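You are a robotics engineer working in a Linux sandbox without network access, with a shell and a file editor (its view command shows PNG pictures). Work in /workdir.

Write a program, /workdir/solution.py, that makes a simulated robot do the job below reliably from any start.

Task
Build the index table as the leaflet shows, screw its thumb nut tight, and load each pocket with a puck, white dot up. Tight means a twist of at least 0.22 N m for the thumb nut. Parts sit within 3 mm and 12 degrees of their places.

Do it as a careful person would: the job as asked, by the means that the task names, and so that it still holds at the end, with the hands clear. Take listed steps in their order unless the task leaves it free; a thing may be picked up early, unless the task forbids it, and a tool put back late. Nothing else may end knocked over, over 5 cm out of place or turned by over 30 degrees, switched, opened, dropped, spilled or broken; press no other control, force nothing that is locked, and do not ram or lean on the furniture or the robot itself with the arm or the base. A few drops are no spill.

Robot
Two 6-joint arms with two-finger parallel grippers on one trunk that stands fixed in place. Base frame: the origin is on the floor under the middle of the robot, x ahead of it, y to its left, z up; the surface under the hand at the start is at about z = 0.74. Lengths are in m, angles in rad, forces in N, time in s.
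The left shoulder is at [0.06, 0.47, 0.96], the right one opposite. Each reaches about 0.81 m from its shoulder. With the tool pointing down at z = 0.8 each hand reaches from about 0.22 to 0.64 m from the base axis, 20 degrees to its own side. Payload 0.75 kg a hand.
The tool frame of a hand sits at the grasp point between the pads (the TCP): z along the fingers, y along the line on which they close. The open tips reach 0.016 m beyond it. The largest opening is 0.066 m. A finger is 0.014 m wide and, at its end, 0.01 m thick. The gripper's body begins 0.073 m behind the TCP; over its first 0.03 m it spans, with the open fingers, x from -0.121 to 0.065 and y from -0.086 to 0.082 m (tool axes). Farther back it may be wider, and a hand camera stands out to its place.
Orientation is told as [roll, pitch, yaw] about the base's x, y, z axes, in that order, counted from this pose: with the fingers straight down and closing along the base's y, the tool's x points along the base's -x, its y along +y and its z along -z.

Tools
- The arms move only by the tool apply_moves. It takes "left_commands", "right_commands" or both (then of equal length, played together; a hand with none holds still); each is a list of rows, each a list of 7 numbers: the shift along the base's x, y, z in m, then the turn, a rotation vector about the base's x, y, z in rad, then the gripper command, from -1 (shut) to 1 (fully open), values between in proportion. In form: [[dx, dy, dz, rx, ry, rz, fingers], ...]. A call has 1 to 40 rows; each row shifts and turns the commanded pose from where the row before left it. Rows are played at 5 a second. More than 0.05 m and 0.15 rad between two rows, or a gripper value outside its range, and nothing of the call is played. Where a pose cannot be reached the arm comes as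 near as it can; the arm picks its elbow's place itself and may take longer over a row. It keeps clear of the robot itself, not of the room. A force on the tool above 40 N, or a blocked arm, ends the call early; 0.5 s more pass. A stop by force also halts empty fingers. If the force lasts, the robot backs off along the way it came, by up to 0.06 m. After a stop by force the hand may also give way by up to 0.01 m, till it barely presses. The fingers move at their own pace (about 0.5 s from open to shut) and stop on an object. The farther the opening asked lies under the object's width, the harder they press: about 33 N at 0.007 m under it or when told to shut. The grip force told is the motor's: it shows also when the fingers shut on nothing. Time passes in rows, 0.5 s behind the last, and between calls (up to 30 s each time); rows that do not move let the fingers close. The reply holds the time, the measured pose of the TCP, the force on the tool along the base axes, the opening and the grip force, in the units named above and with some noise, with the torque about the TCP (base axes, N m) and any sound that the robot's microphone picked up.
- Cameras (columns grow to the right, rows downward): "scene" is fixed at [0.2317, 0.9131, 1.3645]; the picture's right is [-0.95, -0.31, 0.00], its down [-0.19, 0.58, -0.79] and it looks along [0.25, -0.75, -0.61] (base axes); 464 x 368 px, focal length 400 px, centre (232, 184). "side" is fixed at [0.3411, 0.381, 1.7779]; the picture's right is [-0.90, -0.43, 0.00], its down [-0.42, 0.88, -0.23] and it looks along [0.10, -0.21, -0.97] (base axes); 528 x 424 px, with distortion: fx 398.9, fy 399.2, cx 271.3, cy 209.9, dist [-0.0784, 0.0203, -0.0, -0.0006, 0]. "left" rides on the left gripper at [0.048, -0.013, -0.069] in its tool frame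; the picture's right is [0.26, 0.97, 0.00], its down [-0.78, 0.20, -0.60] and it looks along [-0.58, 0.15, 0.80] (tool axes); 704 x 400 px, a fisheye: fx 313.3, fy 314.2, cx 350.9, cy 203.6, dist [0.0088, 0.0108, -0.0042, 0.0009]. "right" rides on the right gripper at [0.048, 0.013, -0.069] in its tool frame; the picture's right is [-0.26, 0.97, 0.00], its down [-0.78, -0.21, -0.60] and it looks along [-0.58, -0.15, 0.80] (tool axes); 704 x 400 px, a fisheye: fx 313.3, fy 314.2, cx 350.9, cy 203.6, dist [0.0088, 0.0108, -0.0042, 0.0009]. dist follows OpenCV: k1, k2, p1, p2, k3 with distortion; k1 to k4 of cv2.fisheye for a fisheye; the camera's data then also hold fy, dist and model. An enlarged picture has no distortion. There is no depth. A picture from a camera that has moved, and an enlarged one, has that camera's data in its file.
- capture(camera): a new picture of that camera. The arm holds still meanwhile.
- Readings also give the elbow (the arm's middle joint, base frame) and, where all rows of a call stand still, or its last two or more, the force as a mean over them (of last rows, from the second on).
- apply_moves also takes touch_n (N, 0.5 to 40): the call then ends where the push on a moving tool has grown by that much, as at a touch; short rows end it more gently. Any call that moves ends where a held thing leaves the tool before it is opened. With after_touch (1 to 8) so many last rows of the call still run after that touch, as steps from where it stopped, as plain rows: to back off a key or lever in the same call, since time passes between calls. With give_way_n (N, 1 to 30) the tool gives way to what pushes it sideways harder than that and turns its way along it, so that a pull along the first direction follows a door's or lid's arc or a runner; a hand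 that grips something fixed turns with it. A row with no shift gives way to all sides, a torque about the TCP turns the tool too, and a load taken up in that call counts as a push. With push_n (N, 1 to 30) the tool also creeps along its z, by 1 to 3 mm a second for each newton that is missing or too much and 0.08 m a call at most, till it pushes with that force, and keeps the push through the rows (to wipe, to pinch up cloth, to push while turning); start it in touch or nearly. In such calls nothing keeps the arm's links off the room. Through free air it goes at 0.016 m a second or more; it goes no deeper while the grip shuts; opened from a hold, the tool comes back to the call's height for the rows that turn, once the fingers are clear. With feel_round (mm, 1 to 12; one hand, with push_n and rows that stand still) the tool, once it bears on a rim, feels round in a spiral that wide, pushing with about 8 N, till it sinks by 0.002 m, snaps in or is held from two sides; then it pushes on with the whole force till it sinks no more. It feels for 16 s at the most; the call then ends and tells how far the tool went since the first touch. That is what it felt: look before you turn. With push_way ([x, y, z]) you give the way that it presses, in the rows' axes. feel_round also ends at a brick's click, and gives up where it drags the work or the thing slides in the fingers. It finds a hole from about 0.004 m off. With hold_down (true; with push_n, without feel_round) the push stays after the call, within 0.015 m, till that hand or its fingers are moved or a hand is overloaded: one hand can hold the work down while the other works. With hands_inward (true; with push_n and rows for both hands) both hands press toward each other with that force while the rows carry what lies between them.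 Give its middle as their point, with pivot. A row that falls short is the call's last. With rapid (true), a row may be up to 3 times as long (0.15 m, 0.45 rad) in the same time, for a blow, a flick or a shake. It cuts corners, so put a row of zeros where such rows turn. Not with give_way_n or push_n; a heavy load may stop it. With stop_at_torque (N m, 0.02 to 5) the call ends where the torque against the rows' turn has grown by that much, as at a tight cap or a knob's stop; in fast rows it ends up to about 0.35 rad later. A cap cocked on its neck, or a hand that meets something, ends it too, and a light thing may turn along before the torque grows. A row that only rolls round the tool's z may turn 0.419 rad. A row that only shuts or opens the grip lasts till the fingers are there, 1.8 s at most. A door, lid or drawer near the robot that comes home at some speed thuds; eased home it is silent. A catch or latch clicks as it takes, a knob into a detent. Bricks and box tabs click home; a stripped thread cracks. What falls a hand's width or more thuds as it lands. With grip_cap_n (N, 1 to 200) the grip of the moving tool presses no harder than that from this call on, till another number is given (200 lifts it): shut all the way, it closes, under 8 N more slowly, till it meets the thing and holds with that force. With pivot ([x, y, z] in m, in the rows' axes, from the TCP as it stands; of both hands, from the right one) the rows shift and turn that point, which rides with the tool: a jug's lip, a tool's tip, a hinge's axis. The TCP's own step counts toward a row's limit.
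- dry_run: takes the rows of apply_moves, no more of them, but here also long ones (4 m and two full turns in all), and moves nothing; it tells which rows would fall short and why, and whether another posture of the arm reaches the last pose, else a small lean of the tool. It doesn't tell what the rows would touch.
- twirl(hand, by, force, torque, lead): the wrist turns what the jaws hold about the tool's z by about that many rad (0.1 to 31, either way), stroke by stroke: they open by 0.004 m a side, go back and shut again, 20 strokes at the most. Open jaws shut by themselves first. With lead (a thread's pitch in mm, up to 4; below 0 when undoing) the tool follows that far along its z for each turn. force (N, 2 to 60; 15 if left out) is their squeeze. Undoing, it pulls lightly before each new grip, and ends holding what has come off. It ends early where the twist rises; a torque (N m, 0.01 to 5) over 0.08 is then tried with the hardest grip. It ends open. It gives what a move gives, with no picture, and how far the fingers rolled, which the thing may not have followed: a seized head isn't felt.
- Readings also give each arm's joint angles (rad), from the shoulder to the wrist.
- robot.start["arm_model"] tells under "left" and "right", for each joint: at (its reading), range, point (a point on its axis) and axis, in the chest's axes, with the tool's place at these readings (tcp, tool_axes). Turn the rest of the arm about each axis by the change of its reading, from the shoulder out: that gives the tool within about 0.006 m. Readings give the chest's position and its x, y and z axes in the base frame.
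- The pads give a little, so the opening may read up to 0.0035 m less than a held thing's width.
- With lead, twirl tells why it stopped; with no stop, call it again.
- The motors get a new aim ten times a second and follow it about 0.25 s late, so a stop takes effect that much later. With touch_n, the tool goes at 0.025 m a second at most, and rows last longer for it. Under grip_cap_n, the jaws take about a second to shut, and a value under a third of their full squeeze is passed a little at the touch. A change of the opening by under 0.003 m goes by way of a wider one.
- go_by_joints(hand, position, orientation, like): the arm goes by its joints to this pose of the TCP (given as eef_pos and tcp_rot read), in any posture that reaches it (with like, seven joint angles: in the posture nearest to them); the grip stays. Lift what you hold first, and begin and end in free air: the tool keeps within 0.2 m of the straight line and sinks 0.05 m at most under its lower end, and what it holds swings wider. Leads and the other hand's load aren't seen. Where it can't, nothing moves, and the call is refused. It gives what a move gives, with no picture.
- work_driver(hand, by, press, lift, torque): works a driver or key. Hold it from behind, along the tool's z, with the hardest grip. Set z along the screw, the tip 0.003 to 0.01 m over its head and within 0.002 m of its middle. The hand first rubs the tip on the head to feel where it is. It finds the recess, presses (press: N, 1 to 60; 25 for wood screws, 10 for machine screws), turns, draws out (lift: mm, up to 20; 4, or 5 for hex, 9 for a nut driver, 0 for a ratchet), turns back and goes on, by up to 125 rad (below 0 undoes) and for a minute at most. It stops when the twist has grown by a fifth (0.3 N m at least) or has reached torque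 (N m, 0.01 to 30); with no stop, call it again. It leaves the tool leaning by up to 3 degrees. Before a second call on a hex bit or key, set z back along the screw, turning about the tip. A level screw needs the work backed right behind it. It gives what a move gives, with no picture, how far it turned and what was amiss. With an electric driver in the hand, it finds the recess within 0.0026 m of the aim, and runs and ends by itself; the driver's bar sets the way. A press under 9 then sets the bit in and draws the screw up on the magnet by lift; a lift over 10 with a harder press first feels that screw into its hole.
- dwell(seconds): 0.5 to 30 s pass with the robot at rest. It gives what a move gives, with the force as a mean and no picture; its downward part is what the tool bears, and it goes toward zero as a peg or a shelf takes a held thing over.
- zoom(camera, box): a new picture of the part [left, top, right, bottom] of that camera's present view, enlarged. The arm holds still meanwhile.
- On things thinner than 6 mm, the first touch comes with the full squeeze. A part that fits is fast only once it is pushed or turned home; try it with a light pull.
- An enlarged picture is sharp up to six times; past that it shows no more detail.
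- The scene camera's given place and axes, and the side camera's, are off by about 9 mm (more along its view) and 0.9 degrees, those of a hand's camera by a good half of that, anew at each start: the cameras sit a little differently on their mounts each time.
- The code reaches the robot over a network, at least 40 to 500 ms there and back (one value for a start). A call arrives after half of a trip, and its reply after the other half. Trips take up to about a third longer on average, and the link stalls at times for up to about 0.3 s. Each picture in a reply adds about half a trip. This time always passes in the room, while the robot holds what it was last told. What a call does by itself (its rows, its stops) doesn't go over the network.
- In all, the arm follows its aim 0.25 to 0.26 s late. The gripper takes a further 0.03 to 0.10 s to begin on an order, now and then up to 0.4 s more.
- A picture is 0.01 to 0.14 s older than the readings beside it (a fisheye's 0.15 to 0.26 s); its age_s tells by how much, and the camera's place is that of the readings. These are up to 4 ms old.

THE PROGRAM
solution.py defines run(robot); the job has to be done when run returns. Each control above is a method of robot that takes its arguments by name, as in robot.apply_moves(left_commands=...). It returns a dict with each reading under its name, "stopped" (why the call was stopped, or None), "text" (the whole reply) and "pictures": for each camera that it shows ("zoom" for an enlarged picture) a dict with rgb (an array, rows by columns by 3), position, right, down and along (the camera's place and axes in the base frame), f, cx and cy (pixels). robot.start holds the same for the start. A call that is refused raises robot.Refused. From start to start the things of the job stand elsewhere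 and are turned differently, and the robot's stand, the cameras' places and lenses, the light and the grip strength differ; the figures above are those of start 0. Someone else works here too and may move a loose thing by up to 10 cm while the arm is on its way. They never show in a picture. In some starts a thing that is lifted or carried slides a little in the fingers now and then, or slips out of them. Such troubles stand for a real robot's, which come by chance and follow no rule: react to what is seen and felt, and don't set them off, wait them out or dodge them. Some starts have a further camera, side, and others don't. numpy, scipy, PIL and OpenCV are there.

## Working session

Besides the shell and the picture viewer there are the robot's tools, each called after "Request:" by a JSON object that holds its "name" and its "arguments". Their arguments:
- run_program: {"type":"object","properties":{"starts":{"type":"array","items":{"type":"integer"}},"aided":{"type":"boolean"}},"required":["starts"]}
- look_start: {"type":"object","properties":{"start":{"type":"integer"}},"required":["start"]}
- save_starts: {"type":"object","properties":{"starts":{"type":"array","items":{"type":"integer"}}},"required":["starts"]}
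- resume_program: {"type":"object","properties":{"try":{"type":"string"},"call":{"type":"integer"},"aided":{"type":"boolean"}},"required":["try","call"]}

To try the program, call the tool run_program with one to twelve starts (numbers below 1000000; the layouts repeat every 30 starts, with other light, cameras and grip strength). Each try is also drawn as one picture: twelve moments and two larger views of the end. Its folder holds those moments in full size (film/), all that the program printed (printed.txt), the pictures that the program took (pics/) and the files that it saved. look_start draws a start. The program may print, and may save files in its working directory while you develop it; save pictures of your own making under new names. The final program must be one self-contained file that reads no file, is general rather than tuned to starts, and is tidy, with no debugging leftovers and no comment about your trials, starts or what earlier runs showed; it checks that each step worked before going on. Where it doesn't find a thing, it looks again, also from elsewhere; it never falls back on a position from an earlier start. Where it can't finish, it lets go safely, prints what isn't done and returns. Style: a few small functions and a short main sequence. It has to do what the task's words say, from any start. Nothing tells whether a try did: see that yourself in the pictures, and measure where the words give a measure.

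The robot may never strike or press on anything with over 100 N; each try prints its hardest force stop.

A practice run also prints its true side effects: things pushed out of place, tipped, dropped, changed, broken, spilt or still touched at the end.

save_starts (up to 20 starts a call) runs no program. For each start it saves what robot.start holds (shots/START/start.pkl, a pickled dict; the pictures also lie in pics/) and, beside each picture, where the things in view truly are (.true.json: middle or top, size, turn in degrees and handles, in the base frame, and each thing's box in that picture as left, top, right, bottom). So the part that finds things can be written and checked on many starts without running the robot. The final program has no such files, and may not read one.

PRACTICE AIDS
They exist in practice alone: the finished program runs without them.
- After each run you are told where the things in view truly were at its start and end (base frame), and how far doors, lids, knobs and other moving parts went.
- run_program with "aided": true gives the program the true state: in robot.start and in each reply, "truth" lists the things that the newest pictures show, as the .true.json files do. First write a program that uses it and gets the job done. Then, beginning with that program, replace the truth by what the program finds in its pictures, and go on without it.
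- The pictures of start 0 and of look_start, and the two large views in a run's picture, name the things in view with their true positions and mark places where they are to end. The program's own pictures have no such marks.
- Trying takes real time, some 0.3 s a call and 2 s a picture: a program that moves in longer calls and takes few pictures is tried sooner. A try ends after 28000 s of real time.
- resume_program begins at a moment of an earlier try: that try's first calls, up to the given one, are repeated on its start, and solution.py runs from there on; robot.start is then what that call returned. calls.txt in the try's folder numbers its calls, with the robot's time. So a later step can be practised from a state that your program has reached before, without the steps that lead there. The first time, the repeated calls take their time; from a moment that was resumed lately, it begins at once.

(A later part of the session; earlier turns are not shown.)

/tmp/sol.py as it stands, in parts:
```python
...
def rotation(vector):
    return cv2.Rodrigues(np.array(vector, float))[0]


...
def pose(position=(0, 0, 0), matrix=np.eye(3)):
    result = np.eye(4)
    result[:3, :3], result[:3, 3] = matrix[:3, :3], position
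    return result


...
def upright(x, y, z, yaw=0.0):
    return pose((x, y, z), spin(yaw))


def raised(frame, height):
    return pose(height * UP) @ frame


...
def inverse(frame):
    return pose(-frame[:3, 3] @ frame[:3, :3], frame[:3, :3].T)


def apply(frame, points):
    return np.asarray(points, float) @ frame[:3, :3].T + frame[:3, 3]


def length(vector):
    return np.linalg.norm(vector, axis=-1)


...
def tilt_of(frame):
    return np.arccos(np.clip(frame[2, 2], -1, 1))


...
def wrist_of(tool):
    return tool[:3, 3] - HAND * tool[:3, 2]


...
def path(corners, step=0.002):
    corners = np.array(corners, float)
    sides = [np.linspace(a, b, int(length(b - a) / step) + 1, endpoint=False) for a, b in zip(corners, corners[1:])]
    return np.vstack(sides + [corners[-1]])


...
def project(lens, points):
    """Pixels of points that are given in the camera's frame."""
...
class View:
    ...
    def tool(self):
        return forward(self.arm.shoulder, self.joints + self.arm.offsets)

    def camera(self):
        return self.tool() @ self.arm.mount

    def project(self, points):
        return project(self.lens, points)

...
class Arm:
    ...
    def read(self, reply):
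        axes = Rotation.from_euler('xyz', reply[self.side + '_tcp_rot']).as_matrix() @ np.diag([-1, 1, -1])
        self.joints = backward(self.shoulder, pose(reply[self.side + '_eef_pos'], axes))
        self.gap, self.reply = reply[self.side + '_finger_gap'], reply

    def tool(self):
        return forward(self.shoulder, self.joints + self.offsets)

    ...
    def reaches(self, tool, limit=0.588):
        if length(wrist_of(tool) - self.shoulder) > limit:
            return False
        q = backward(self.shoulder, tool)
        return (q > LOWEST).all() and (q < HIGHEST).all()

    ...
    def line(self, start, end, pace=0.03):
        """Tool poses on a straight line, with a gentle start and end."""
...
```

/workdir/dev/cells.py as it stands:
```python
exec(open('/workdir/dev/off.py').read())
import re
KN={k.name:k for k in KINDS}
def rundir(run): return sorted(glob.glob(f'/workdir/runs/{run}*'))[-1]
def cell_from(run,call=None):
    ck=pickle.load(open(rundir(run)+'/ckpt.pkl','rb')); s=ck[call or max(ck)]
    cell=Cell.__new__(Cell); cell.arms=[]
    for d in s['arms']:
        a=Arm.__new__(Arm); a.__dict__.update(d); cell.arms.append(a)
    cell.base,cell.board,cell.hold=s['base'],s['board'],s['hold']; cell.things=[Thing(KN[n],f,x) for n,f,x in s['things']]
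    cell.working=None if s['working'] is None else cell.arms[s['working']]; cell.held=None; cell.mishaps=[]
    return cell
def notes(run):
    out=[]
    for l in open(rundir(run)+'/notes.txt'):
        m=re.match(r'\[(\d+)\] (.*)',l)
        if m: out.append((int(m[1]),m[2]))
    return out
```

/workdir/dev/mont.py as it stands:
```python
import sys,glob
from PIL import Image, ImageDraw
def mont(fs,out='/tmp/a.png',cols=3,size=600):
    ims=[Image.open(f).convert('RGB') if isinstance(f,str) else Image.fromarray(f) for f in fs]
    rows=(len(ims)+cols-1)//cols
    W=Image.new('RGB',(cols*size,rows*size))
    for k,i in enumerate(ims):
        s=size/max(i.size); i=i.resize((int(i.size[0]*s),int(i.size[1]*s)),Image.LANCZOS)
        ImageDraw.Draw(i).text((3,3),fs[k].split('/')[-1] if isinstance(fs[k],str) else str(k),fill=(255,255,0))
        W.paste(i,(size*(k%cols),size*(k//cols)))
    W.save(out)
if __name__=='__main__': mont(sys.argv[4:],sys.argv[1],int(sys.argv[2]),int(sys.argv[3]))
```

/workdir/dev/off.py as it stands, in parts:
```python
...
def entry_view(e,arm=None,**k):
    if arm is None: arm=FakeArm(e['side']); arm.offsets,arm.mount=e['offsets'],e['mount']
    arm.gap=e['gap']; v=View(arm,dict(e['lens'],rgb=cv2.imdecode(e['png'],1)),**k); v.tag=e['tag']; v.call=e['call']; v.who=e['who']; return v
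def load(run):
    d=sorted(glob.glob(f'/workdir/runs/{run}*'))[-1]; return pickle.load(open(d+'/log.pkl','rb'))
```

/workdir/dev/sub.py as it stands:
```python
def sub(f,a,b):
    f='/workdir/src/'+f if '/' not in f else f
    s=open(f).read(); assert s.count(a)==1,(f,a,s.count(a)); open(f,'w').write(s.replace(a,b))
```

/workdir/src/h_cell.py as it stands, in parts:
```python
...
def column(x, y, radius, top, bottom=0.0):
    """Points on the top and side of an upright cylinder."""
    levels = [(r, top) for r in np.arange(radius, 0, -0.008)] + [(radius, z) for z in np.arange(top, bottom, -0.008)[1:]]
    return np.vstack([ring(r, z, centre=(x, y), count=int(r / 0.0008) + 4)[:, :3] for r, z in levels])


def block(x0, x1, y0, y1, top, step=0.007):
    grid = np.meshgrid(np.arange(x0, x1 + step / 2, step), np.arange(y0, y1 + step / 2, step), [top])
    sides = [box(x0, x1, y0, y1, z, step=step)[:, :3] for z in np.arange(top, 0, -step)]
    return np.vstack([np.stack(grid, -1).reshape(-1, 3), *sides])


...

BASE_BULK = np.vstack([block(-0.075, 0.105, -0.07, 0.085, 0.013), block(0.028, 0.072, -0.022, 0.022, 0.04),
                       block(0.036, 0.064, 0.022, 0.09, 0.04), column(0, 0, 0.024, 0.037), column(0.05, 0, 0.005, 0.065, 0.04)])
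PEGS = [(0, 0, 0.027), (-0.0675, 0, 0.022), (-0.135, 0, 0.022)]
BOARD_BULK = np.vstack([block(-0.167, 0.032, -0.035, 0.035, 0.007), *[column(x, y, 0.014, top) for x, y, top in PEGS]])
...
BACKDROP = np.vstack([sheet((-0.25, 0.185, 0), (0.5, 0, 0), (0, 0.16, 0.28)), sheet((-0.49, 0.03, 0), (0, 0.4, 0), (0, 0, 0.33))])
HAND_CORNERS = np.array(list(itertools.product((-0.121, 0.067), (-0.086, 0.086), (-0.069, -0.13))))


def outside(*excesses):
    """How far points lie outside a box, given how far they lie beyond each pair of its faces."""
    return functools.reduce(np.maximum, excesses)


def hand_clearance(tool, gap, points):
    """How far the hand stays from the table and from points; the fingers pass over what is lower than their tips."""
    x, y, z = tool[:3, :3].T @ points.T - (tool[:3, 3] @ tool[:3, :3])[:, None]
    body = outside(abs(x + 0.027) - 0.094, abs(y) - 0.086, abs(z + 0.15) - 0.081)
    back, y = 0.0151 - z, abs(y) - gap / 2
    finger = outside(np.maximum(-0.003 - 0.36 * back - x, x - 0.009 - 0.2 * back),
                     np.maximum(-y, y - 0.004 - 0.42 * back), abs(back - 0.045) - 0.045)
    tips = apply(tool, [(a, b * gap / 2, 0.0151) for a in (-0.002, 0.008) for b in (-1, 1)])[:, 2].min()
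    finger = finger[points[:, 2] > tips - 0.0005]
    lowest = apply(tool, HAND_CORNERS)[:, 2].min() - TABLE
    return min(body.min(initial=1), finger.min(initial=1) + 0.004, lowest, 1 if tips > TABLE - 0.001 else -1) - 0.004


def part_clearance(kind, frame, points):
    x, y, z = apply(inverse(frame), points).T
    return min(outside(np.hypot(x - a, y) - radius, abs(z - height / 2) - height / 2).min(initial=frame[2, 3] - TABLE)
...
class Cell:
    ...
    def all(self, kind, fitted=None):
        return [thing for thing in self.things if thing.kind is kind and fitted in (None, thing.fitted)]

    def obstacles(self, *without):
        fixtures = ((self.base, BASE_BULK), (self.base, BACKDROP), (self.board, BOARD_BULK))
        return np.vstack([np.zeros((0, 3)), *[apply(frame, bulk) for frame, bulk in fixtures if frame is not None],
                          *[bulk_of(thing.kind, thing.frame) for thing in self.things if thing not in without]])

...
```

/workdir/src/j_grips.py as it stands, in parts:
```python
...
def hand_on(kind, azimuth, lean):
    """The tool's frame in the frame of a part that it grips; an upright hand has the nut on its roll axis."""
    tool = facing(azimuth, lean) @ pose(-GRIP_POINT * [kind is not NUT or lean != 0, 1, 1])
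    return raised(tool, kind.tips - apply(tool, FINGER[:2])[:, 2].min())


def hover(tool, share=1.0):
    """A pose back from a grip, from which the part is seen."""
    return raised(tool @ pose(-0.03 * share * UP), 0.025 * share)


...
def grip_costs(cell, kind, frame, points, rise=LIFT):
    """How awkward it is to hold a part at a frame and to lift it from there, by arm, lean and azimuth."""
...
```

View /tmp/a.png

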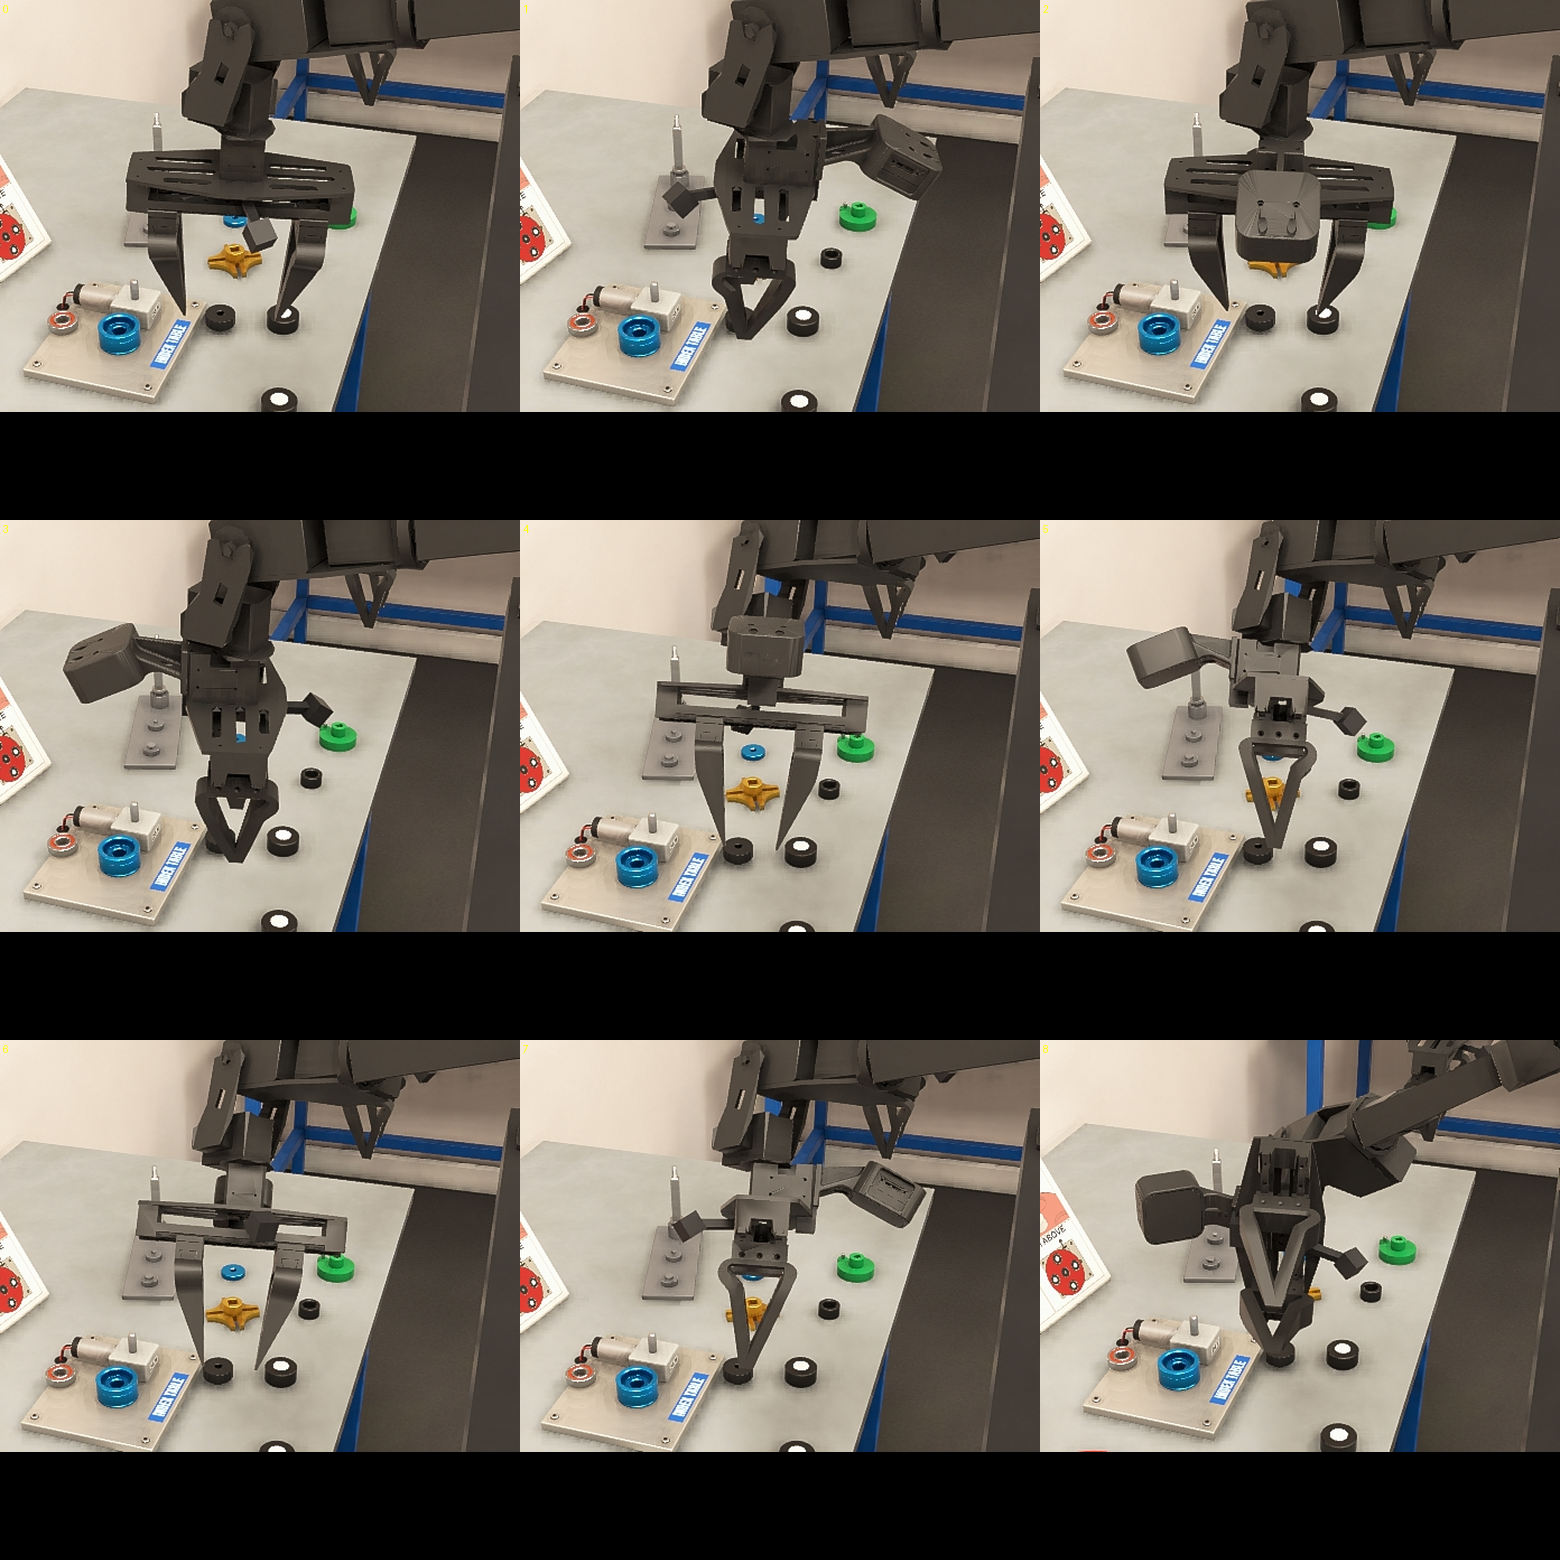

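```bash
cd /workdir && cat > /tmp/h.py <<'E'
exec(open('/workdir/dev/off.py').read())
H=pickle.load(open('/workdir/runs/026_start0/hand.pkl','rb'))
B=[(-.034,.034,-.086,.086,-.112,-.071),(.03,.067,-.03,.004,-.095,-.065),(-.121,-.03,-.028,.028,-.145,-.078),(-.045,.045,-.04,.04,-.23,-.1)]
ims=[]
for z,t,g in [H[k] for k in (4,5,6,7)]:
    im=cv2.resize(np.clip(z['rgb']*1.8,0,255).astype(np.uint8),None,fx=3,fy=3,interpolation=cv2.INTER_CUBIC)
    R=np.c_[z['right'],z['down'],z['along']]
    P=lambda p:(project(z,(apply(t,p)-z['position'])@R)+.5)*3
    for b,col in zip(B,[(255,255,0),(0,255,255),(255,0,255),(0,255,0)]):
        c=np.array(list(itertools.product(b[:2],b[2:4],b[4:])))
        for i,j in itertools.combinations(range(8),2):
            if (c[i]!=c[j]).sum()==1: cv2.line(im,tuple(P(c[i]).astype(int)),tuple(P(c[j]).astype(int)),col,1,cv2.LINE_AA)
    for s in(-1,1):
        for p in (FINGER+[0,g/2,0])*[1,s,1]: cv2.circle(im,tuple(P(p).astype(int)),3,(255,0,0),-1)
    ims.append(im[100:1000,250:1150])
mont(ims,cols=2,size=800)
E
python3 /tmp/h.py
```

```text
(no output)
```

View /tmp/a.png

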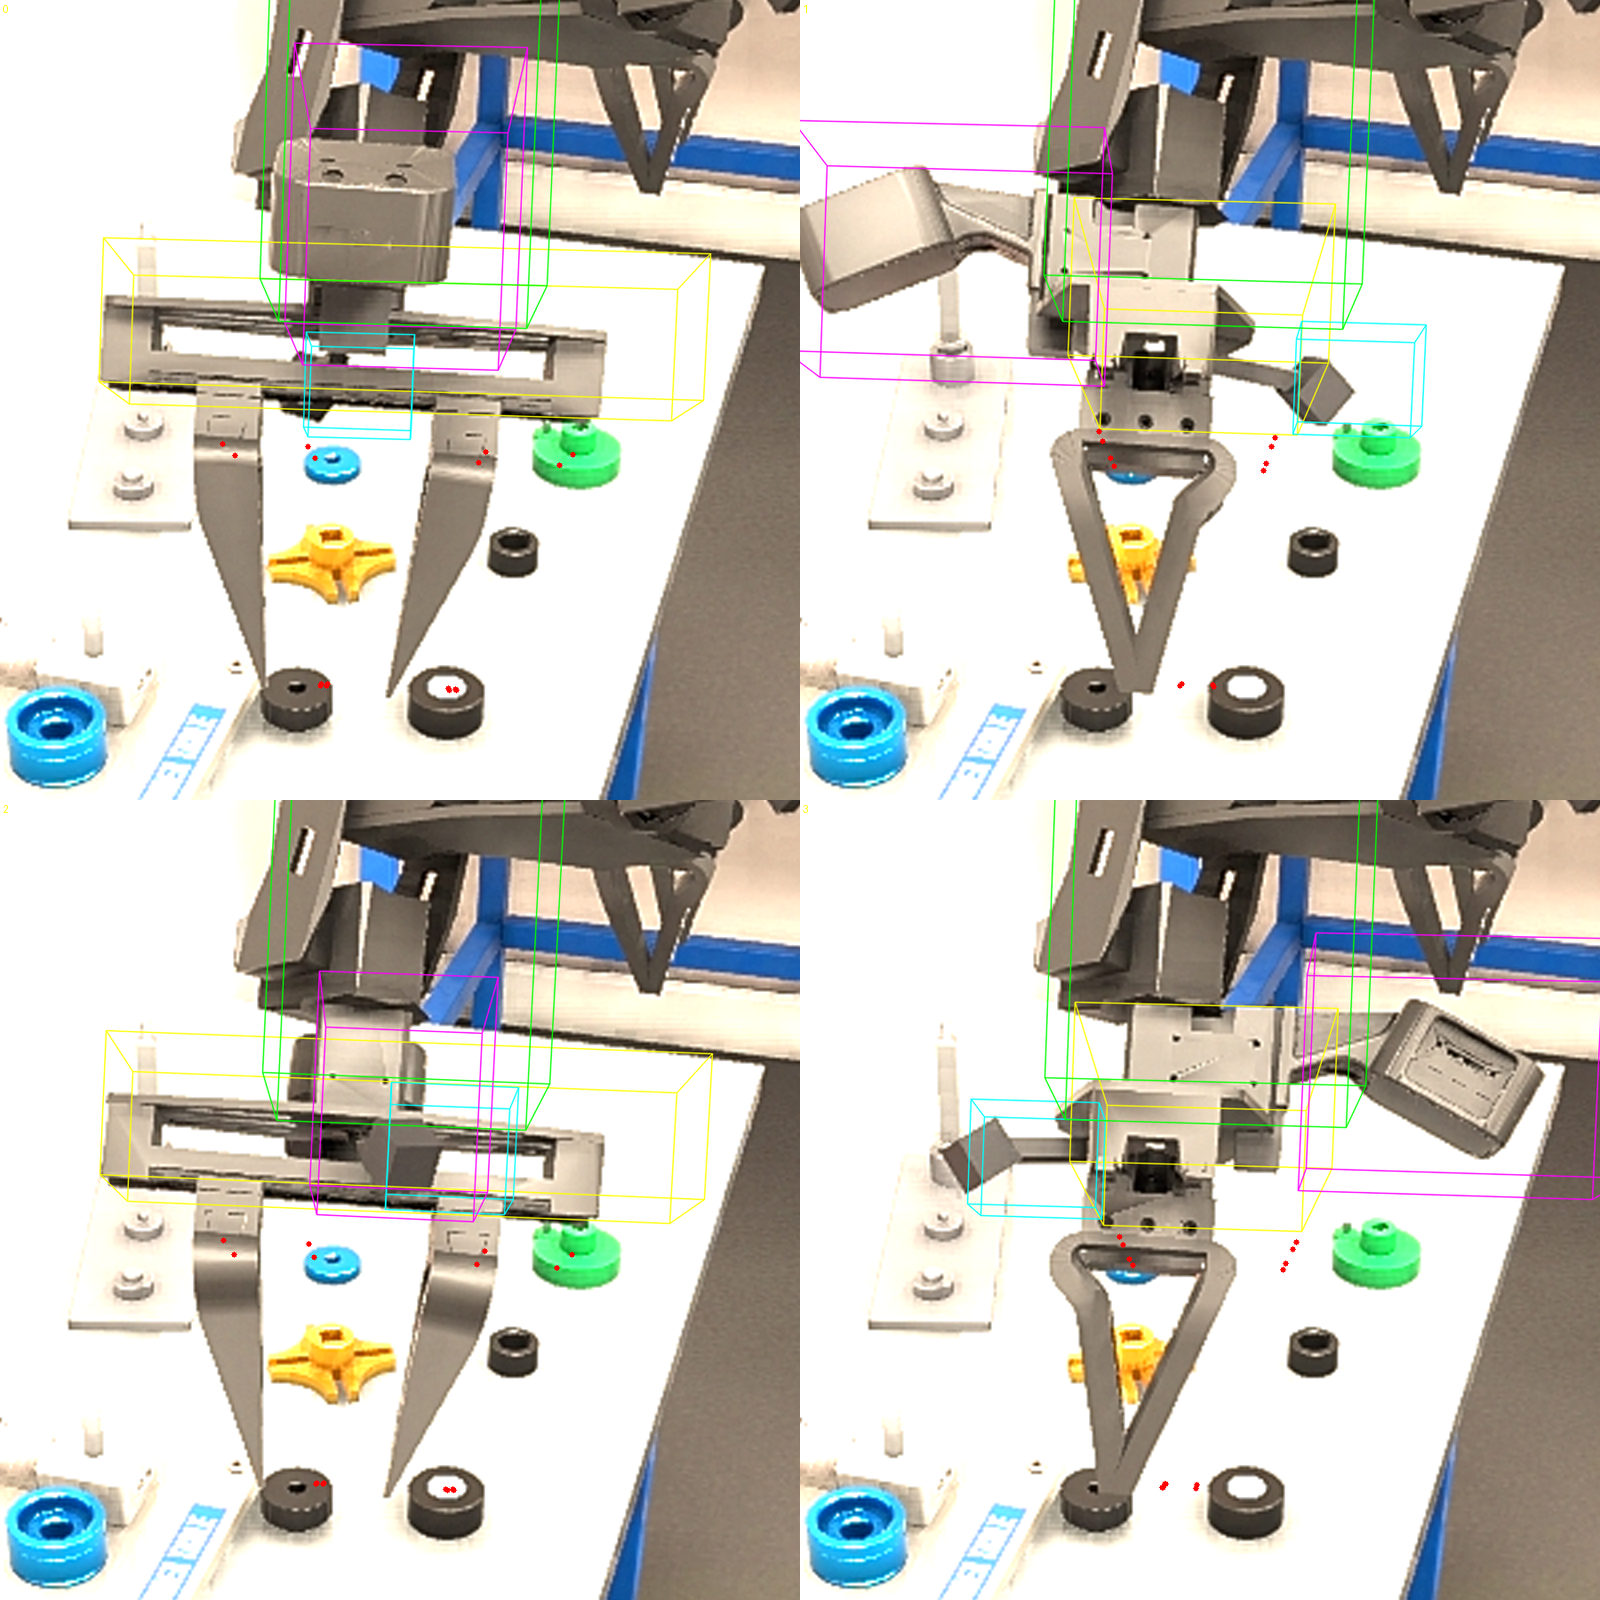

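```bash
cd /workdir && cat dev/sub.py && cat > /tmp/e.py <<'E'
import sys; sys.path.insert(0,'/workdir/dev')
from sub import sub
sub('h_cell.py','''HAND_CORNERS = np.array(list(itertools.product((-0.121, 0.067), (-0.086, 0.086), (-0.069, -0.13))))
''','''# The ranges in x, y and z of the fingers' rail, the camera, and the wrist with the housing behind it.
HAND_BOXES = np.array([[(-0.036, 0.04), (-0.086, 0.086), (-0.11, -0.07)], [(0, 0.067), (-0.03, 0.03), (-0.09, -0.064)],
                       [(-0.121, 0.045), (-0.04, 0.04), (-0.23, -0.088)]])
HAND_CORNERS = np.vstack([list(itertools.product(*ranges)) for ranges in HAND_BOXES])
''')
sub('h_cell.py','''    x, y, z = tool[:3, :3].T @ points.T - (tool[:3, 3] @ tool[:3, :3])[:, None]
    body = outside(abs(x + 0.027) - 0.094, abs(y) - 0.086, abs(z + 0.15) - 0.081)
    back, y = 0.0151 - z, abs(y) - gap / 2
    finger = outside(np.maximum(-0.003 - 0.36 * back - x, x - 0.009 - 0.2 * back),
                     np.maximum(-y, y - 0.004 - 0.42 * back), abs(back - 0.045) - 0.045)
    tips = apply(tool, [(a, b * gap / 2, 0.0151) for a in (-0.002, 0.008) for b in (-1, 1)])[:, 2].min()
    finger = finger[points[:, 2] > tips - 0.0005]
    lowest = apply(tool, HAND_CORNERS)[:, 2].min() - TABLE
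''','''    tips = apply(tool, [(a, b * gap / 2, 0.0151) for a in (-0.002, 0.008) for b in (-1, 1)])[:, 2].min()
    lowest = apply(tool, HAND_CORNERS)[:, 2].min() - TABLE
    x, y, z = local = tool[:3, :3].T @ points.T - (tool[:3, 3] @ tool[:3, :3])[:, None]
    body = (abs(local[:, z < -0.034] - HAND_BOXES.mean(2)[..., None]) - np.diff(HAND_BOXES) / 2).max(1)
    x, y, z = local[:, points[:, 2] > tips - 0.0005]
    back, y = 0.0151 - z, abs(y) - gap / 2
    finger = outside(-0.003 - 0.36 * back - x, x - 0.009 - 0.22 * back, -y, y - 0.004 - 0.38 * back, abs(back - 0.045) - 0.045)
''')
E
python3 /tmp/e.py && cat > /tmp/p.py <<'E'
exec(open('/workdir/dev/cells.py').read())
print([n for n in notes('025_start5') if 'checkpoint' in n[1]])
cell=cell_from('025_start5')
for t in cell.things: print(t.kind.name, apply(inverse(cell.base),t.frame[:3,3]),t.fitted)
th=cell.all(CROSS)[0]
t=time.time(); c=grip_costs(cell,CROSS,th.frame,cell.obstacles(th)); print(time.time()-t,c.min(),np.isfinite(c).sum())
for a,n,k in zip(*np.where(np.isfinite(c))): print(a,LEANS[n],k,round(c[a,n,k],2),hand_clearance(th.frame@hand_on(CROSS,AZIMUTHS[k],LEANS[n]),CROSS.width+PLAY,cell.obstacles(th)))
E
python3 /tmp/p.py
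```

```text
def sub(f,a,b):
    f='/workdir/src/'+f if '/' not in f else f
    s=open(f).read(); assert s.count(a)==1,(f,a,s.count(a)); open(f,'w').write(s.replace(a,b))
[(127, '== checkpoint surveyed real 1125 s cpu 150 s sim 309 s'), (143, '== checkpoint room real 1322 s cpu 202 s sim 364 s'), (172, '== checkpoint end real 1535 s cpu 219 s sim 456 s')]
drive crank [-0.0267 -0.1462  0.003 ] False
geneva cross [ 0.0492  0.1226 -0.003 ] False
ball bearing [ 0.0024 -0.0016  0.0287] False
work puck [-0.2478 -0.0824  0.0009] False
work puck [-0.1384 -0.1569  0.0016] False
spindle [ 0.3354 -0.035   0.008 ] False
clamp washer [ 0.1516 -0.1124 -0.0007] False
thumb nut [ 0.1756 -0.1942  0.0049] False
work puck [ 0.1054 -0.1839  0.0046] False
index disc [-0.1659  0.0536  0.0026] False
work puck [-0.3601 -0.1006  0.0021] False
0.12364459037780762 inf 0
```

```bash
cd /workdir && cat > /tmp/p.py <<'E'
exec(open('/workdir/dev/cells.py').read())
cell=cell_from('025_start5'); LOG,_=load('025_start5')
ims=[]
for e in LOG:
    if 'calibrate' in e['who'] and e['lens'].get('model')!='fisheye':
        v=entry_view(e,cell.arms[e['side']=='right']); cam=inverse(v.camera())@cell.base
        im=cv2.resize(v.rgb,None,fx=3,fy=3,interpolation=cv2.INTER_CUBIC)
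        P=lambda p:((v.project(apply(cam,p))+.5)*3)
        a=np.linspace(0,TURN,30)
        for y,r in((.025,.0125),(.06,.0125),(.07,.0125)):
            cv2.polylines(im,[P(np.c_[.05+r*np.cos(a),y+0*a,.026+r*np.sin(a)]).astype(np.int32)],True,(255,255,0),1,cv2.LINE_AA)
        for p in P(np.array([[.05,.08,.012],[.05,.09,.04],[.05,.08,.026]])): cv2.circle(im,tuple(p.astype(int)),3,(0,255,0),-1)
        c=P(np.array([.05,.075,.02])).astype(int); h=300
        if c.min()>50 and c[0]<im.shape[1] and c[1]<im.shape[0]: ims.append(im[max(c[1]-h,0):c[1]+h,max(c[0]-h,0):c[0]+h])
print(len(ims)); mont(ims[1::2][:9],cols=3,size=500)
E
python3 /tmp/p.py
```

```text
19
```

View /tmp/a.png

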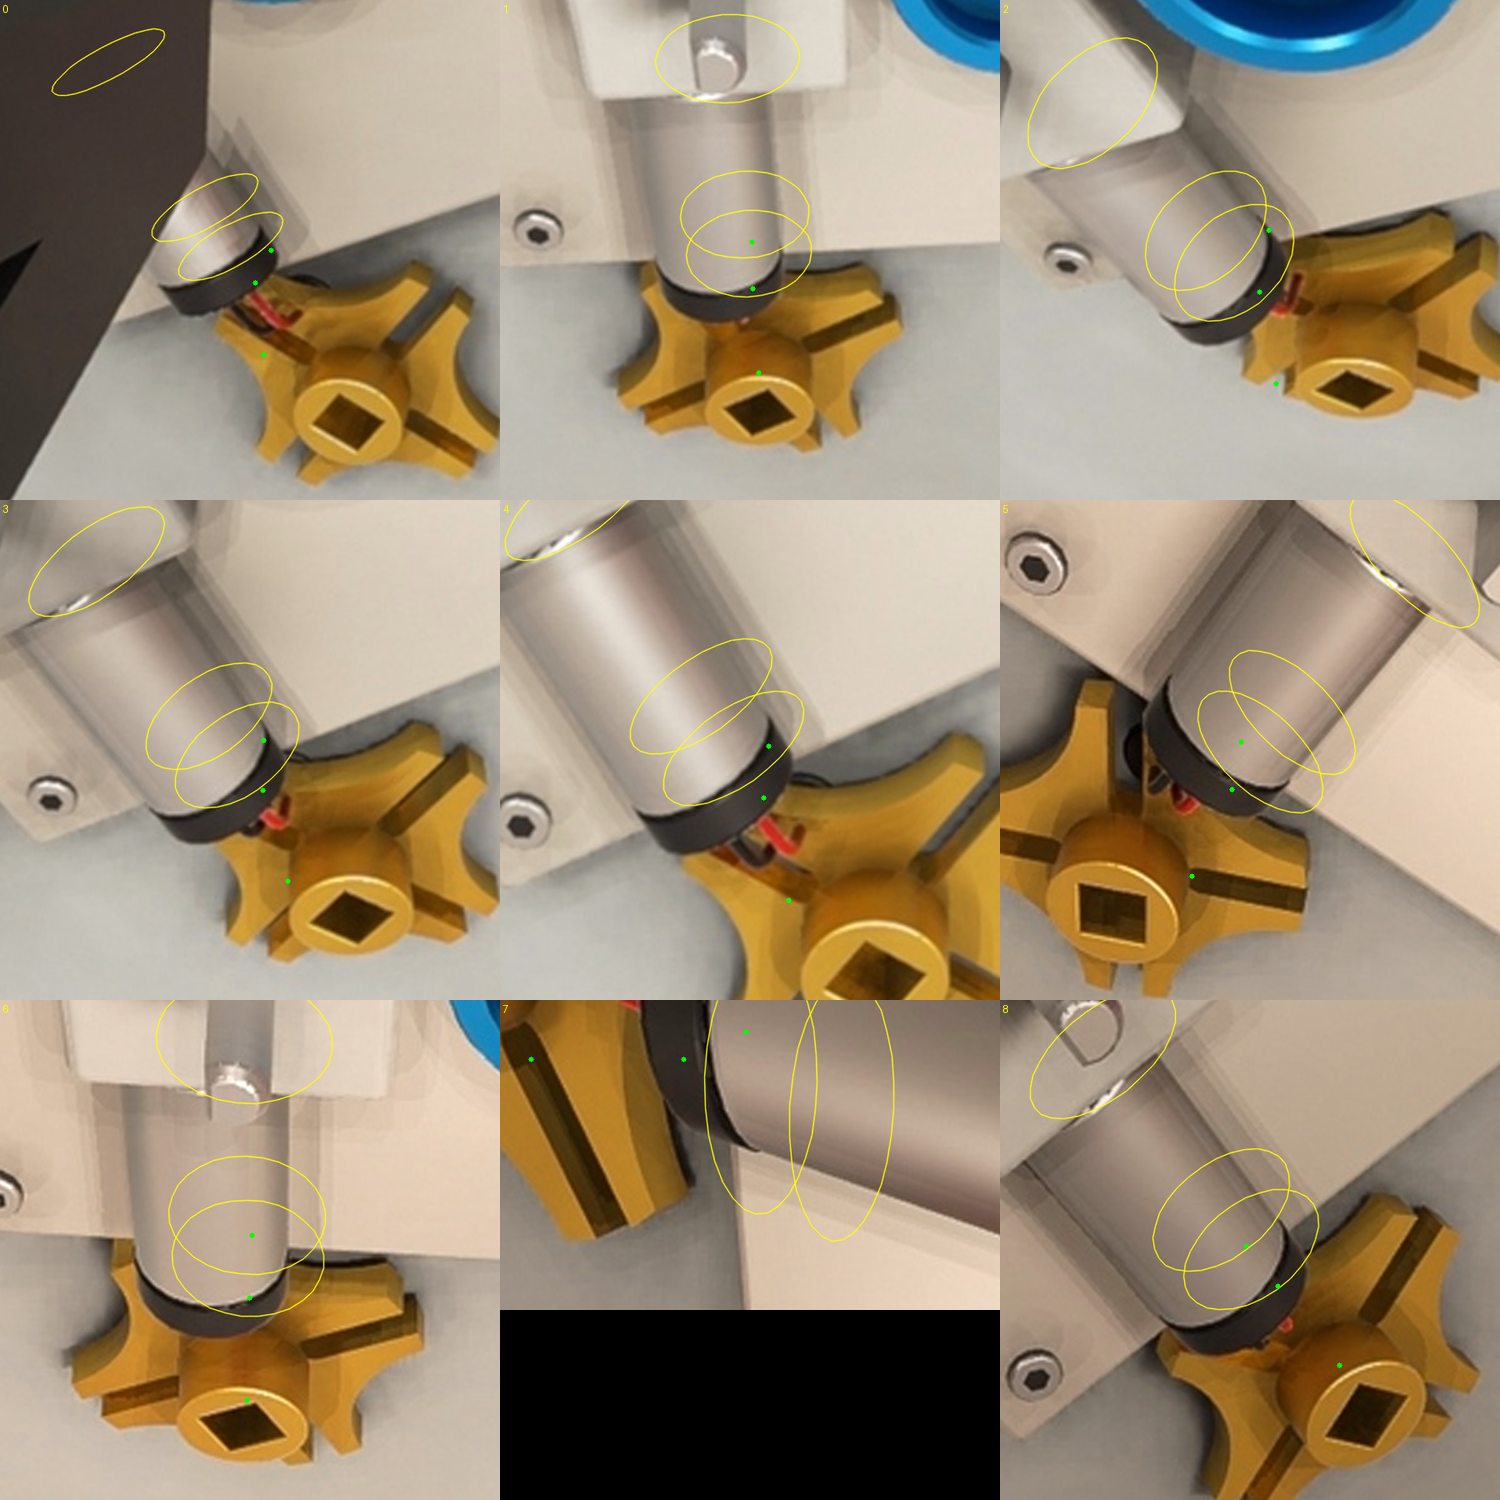

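```bash
cd /workdir && sed -i 's/for y,r in((.025,.0125),(.06,.0125),(.07,.0125))/for y,r in((.025,.0125),(.078,.0125),(.072,.0125))/; s/np.c_\[.05+r/np.c_[.056+r/' /tmp/p.py && python3 /tmp/p.py
```

```text
19
```

View /tmp/a.png

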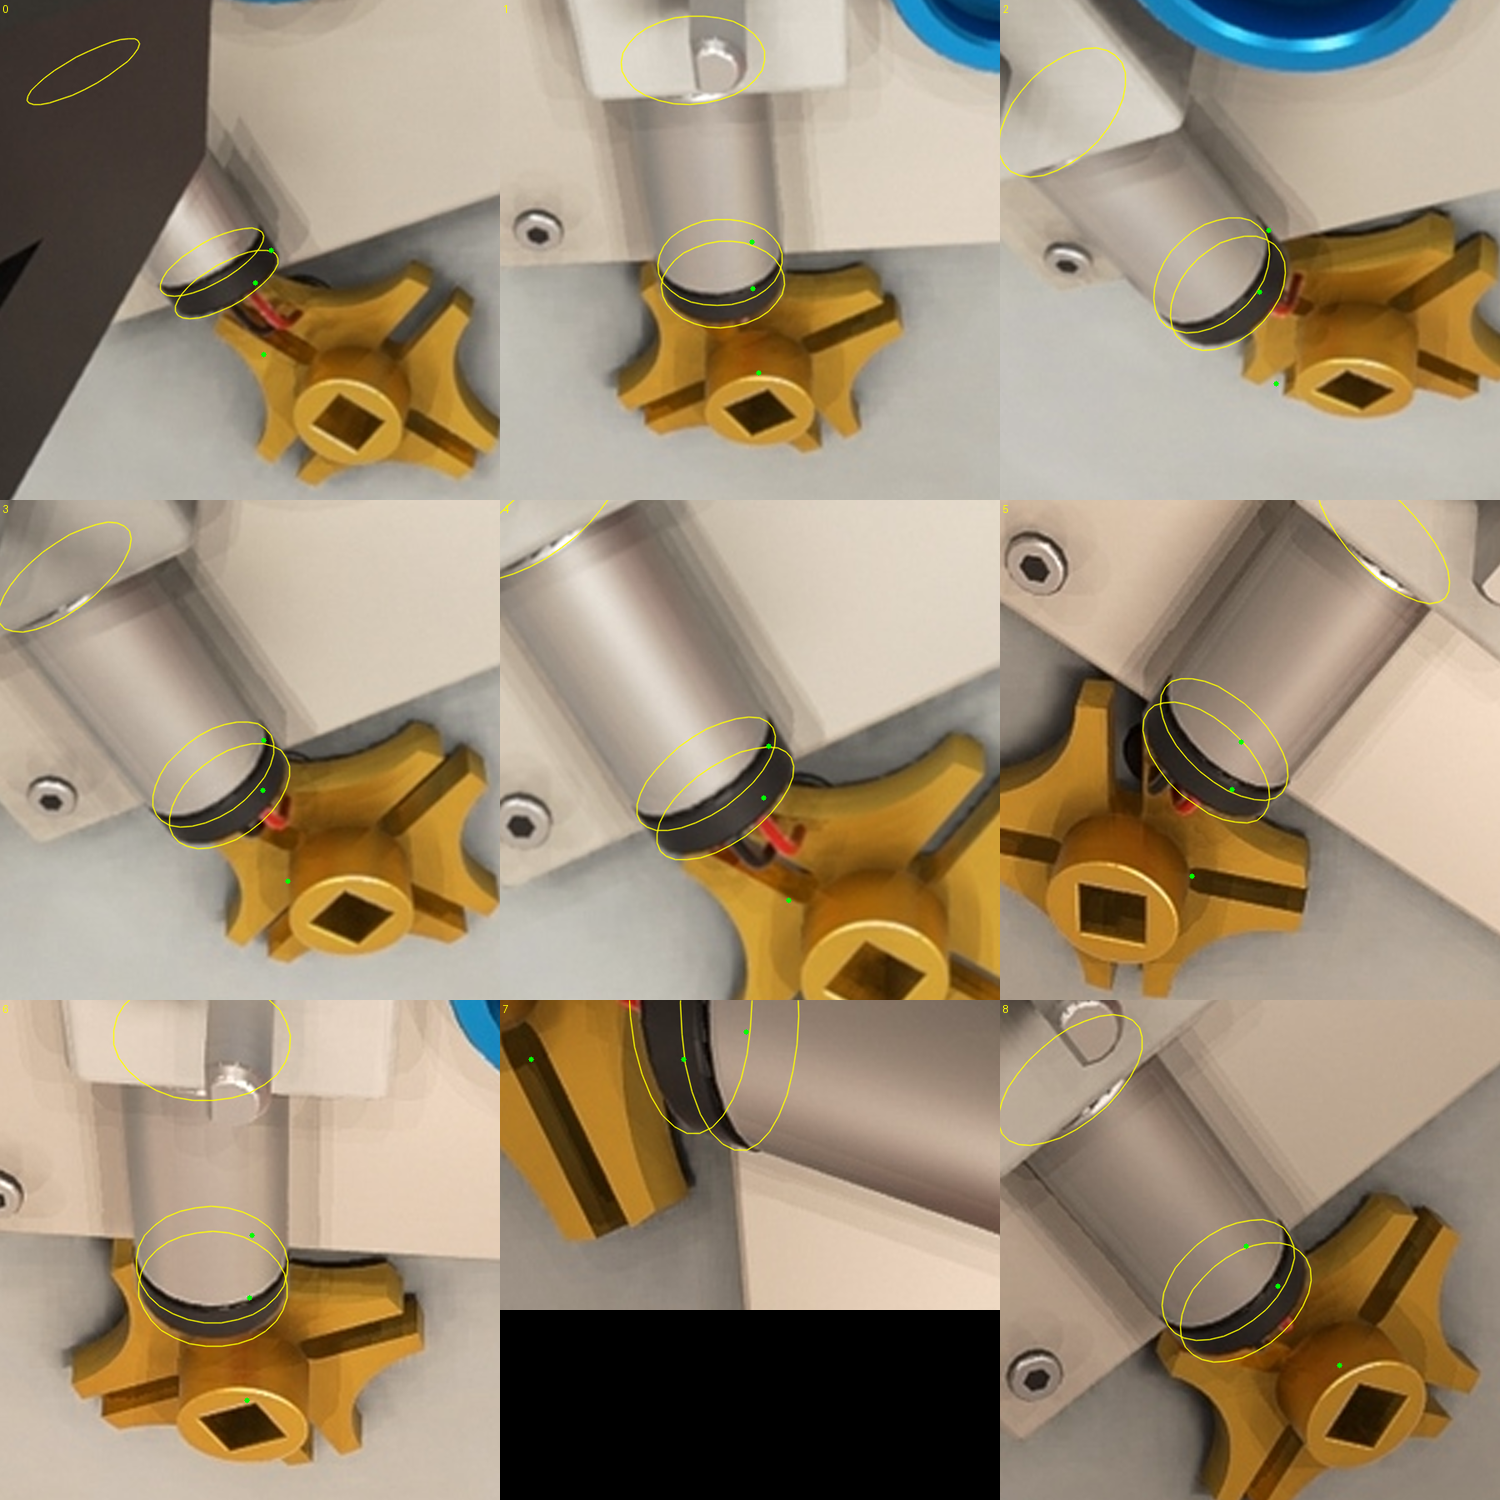

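```bash
cd /workdir && cat > /tmp/e.py <<'E'
import sys; sys.path.insert(0,'/workdir/dev')
from sub import sub
sub('h_cell.py','''BASE_BULK = np.vstack([block(-0.075, 0.105, -0.07, 0.085, 0.013), block(0.028, 0.072, -0.022, 0.022, 0.04),
                       block(0.036, 0.064, 0.022, 0.09, 0.04), column(0, 0, 0.024, 0.037), column(0.05, 0, 0.005, 0.065, 0.04)])
''','''MOTOR_BULK = np.vstack([block(0.029, 0.072, -0.022, 0.022, 0.04), column(0.05, 0, 0.005, 0.065, 0.04),
                        apply(pose((0.056, 0.022, 0.026), rotation([-TURN / 4, 0, 0])), column(0, 0, 0.0125, 0.056))])
BASE_BULK = np.vstack([block(-0.075, 0.105, -0.07, 0.085, 0.013), column(0, 0, 0.024, 0.037), MOTOR_BULK])
''')
E
python3 /tmp/e.py && cat > /tmp/p.py <<'E'
exec(open('/workdir/dev/cells.py').read())
cell=cell_from('025_start5')
th=cell.all(CROSS)[0]; print(tilt_of(th.frame))
th.frame=cell.base@upright(.052,.119,0)
t=time.time(); pts=cell.obstacles(th); c=grip_costs(cell,CROSS,th.frame,pts); print(time.time()-t,c.min(),np.isfinite(c).sum())
for a,n,k in zip(*np.where(np.isfinite(c))): print(a,LEANS[n],k,round(c[a,n,k],2))
for arm in cell.arms:
  for lean in (.6,.7,.75,.8,.85,.9,1.0):
    for az in AZIMUTHS:
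        tool=th.frame@hand_on(CROSS,az,lean)
        if arm.reaches(tool,.6):
            print(arm.side,lean,round(az,2),round(length(wrist_of(tool)-arm.shoulder),3),round(length(wrist_of(raised(tool,LIFT))-arm.shoulder),3),[round(hand_clearance(o,CROSS.width+PLAY,pts)*1e3,1) for o in (tool,hover(tool,.4),hover(tool),raised(tool,.017))])
E
python3 /tmp/p.py
```

```text
0.028080499209876875
0.11557364463806152 inf 0
left 0.75 0.7 0.585 0.584 [np.float64(-6.3), np.float64(2.9), np.float64(21.9), np.float64(-1.5)]
left 0.75 0.87 0.582 0.581 [np.float64(-9.3), np.float64(-0.3), np.float64(22.4), np.float64(2.3)]
left 0.75 1.05 0.585 0.583 [np.float64(-5.6), np.float64(3.1), np.float64(19.1), np.float64(0.1)]
left 0.8 0.7 0.578 0.576 [np.float64(-7.3), np.float64(1.1), np.float64(17.9), np.float64(-2.1)]
left 0.8 0.87 0.575 0.573 [np.float64(-14.0), np.float64(-2.7), np.float64(18.2), np.float64(-1.8)]
left 0.8 1.05 0.578 0.576 [np.float64(-8.8), np.float64(-0.3), np.float64(16.0), np.float64(-3.3)]
left 0.85 0.52 0.581 0.579 [np.float64(-3.4), np.float64(4.2), np.float64(21.0), np.float64(3.0)]
left 0.85 0.7 0.572 0.57 [np.float64(-7.4), np.float64(0.1), np.float64(13.6), np.float64(-3.7)]
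left 0.85 0.87 0.569 0.566 [np.float64(-18.1), np.float64(-6.6), np.float64(14.1), np.float64(-6.1)]
left 0.85 1.05 0.571 0.569 [np.float64(-13.1), np.float64(-3.7), np.float64(12.5), np.float64(-4.4)]
left 0.85 1.22 0.58 0.577 [np.float64(-16.5), np.float64(-6.2), np.float64(1.1), np.float64(-6.7)]
left 0.9 0.52 0.576 0.573 [np.float64(-4.6), np.float64(4.0), np.float64(19.7), np.float64(2.7)]
left 0.9 0.7 0.566 0.563 [np.float64(-7.9), np.float64(-0.1), np.float64(9.8), np.float64(-4.2)]
left 0.9 0.87 0.563 0.56 [np.float64(-19.7), np.float64(-10.0), np.float64(9.7), np.float64(-10.4)]
left 0.9 1.05 0.566 0.563 [np.float64(-16.5), np.float64(-8.7), np.float64(8.6), np.float64(-4.6)]
left 0.9 1.22 0.575 0.572 [np.float64(-15.5), np.float64(-9.3), np.float64(0.1), np.float64(-9.6)]
left 1.0 0.52 0.567 0.563 [np.float64(-10.6), np.float64(1.1), np.float64(18.9), np.float64(1.4)]
left 1.0 0.7 0.557 0.552 [np.float64(-11.1), np.float64(-0.9), np.float64(2.3), np.float64(-4.9)]
left 1.0 1.05 0.556 0.552 [np.float64(-20.0), np.float64(-17.2), np.float64(0.2), np.float64(-13.3)]
left 1.0 1.22 0.566 0.562 [np.float64(-16.1), np.float64(-15.4), np.float64(0.1), np.float64(-16.9)]
```

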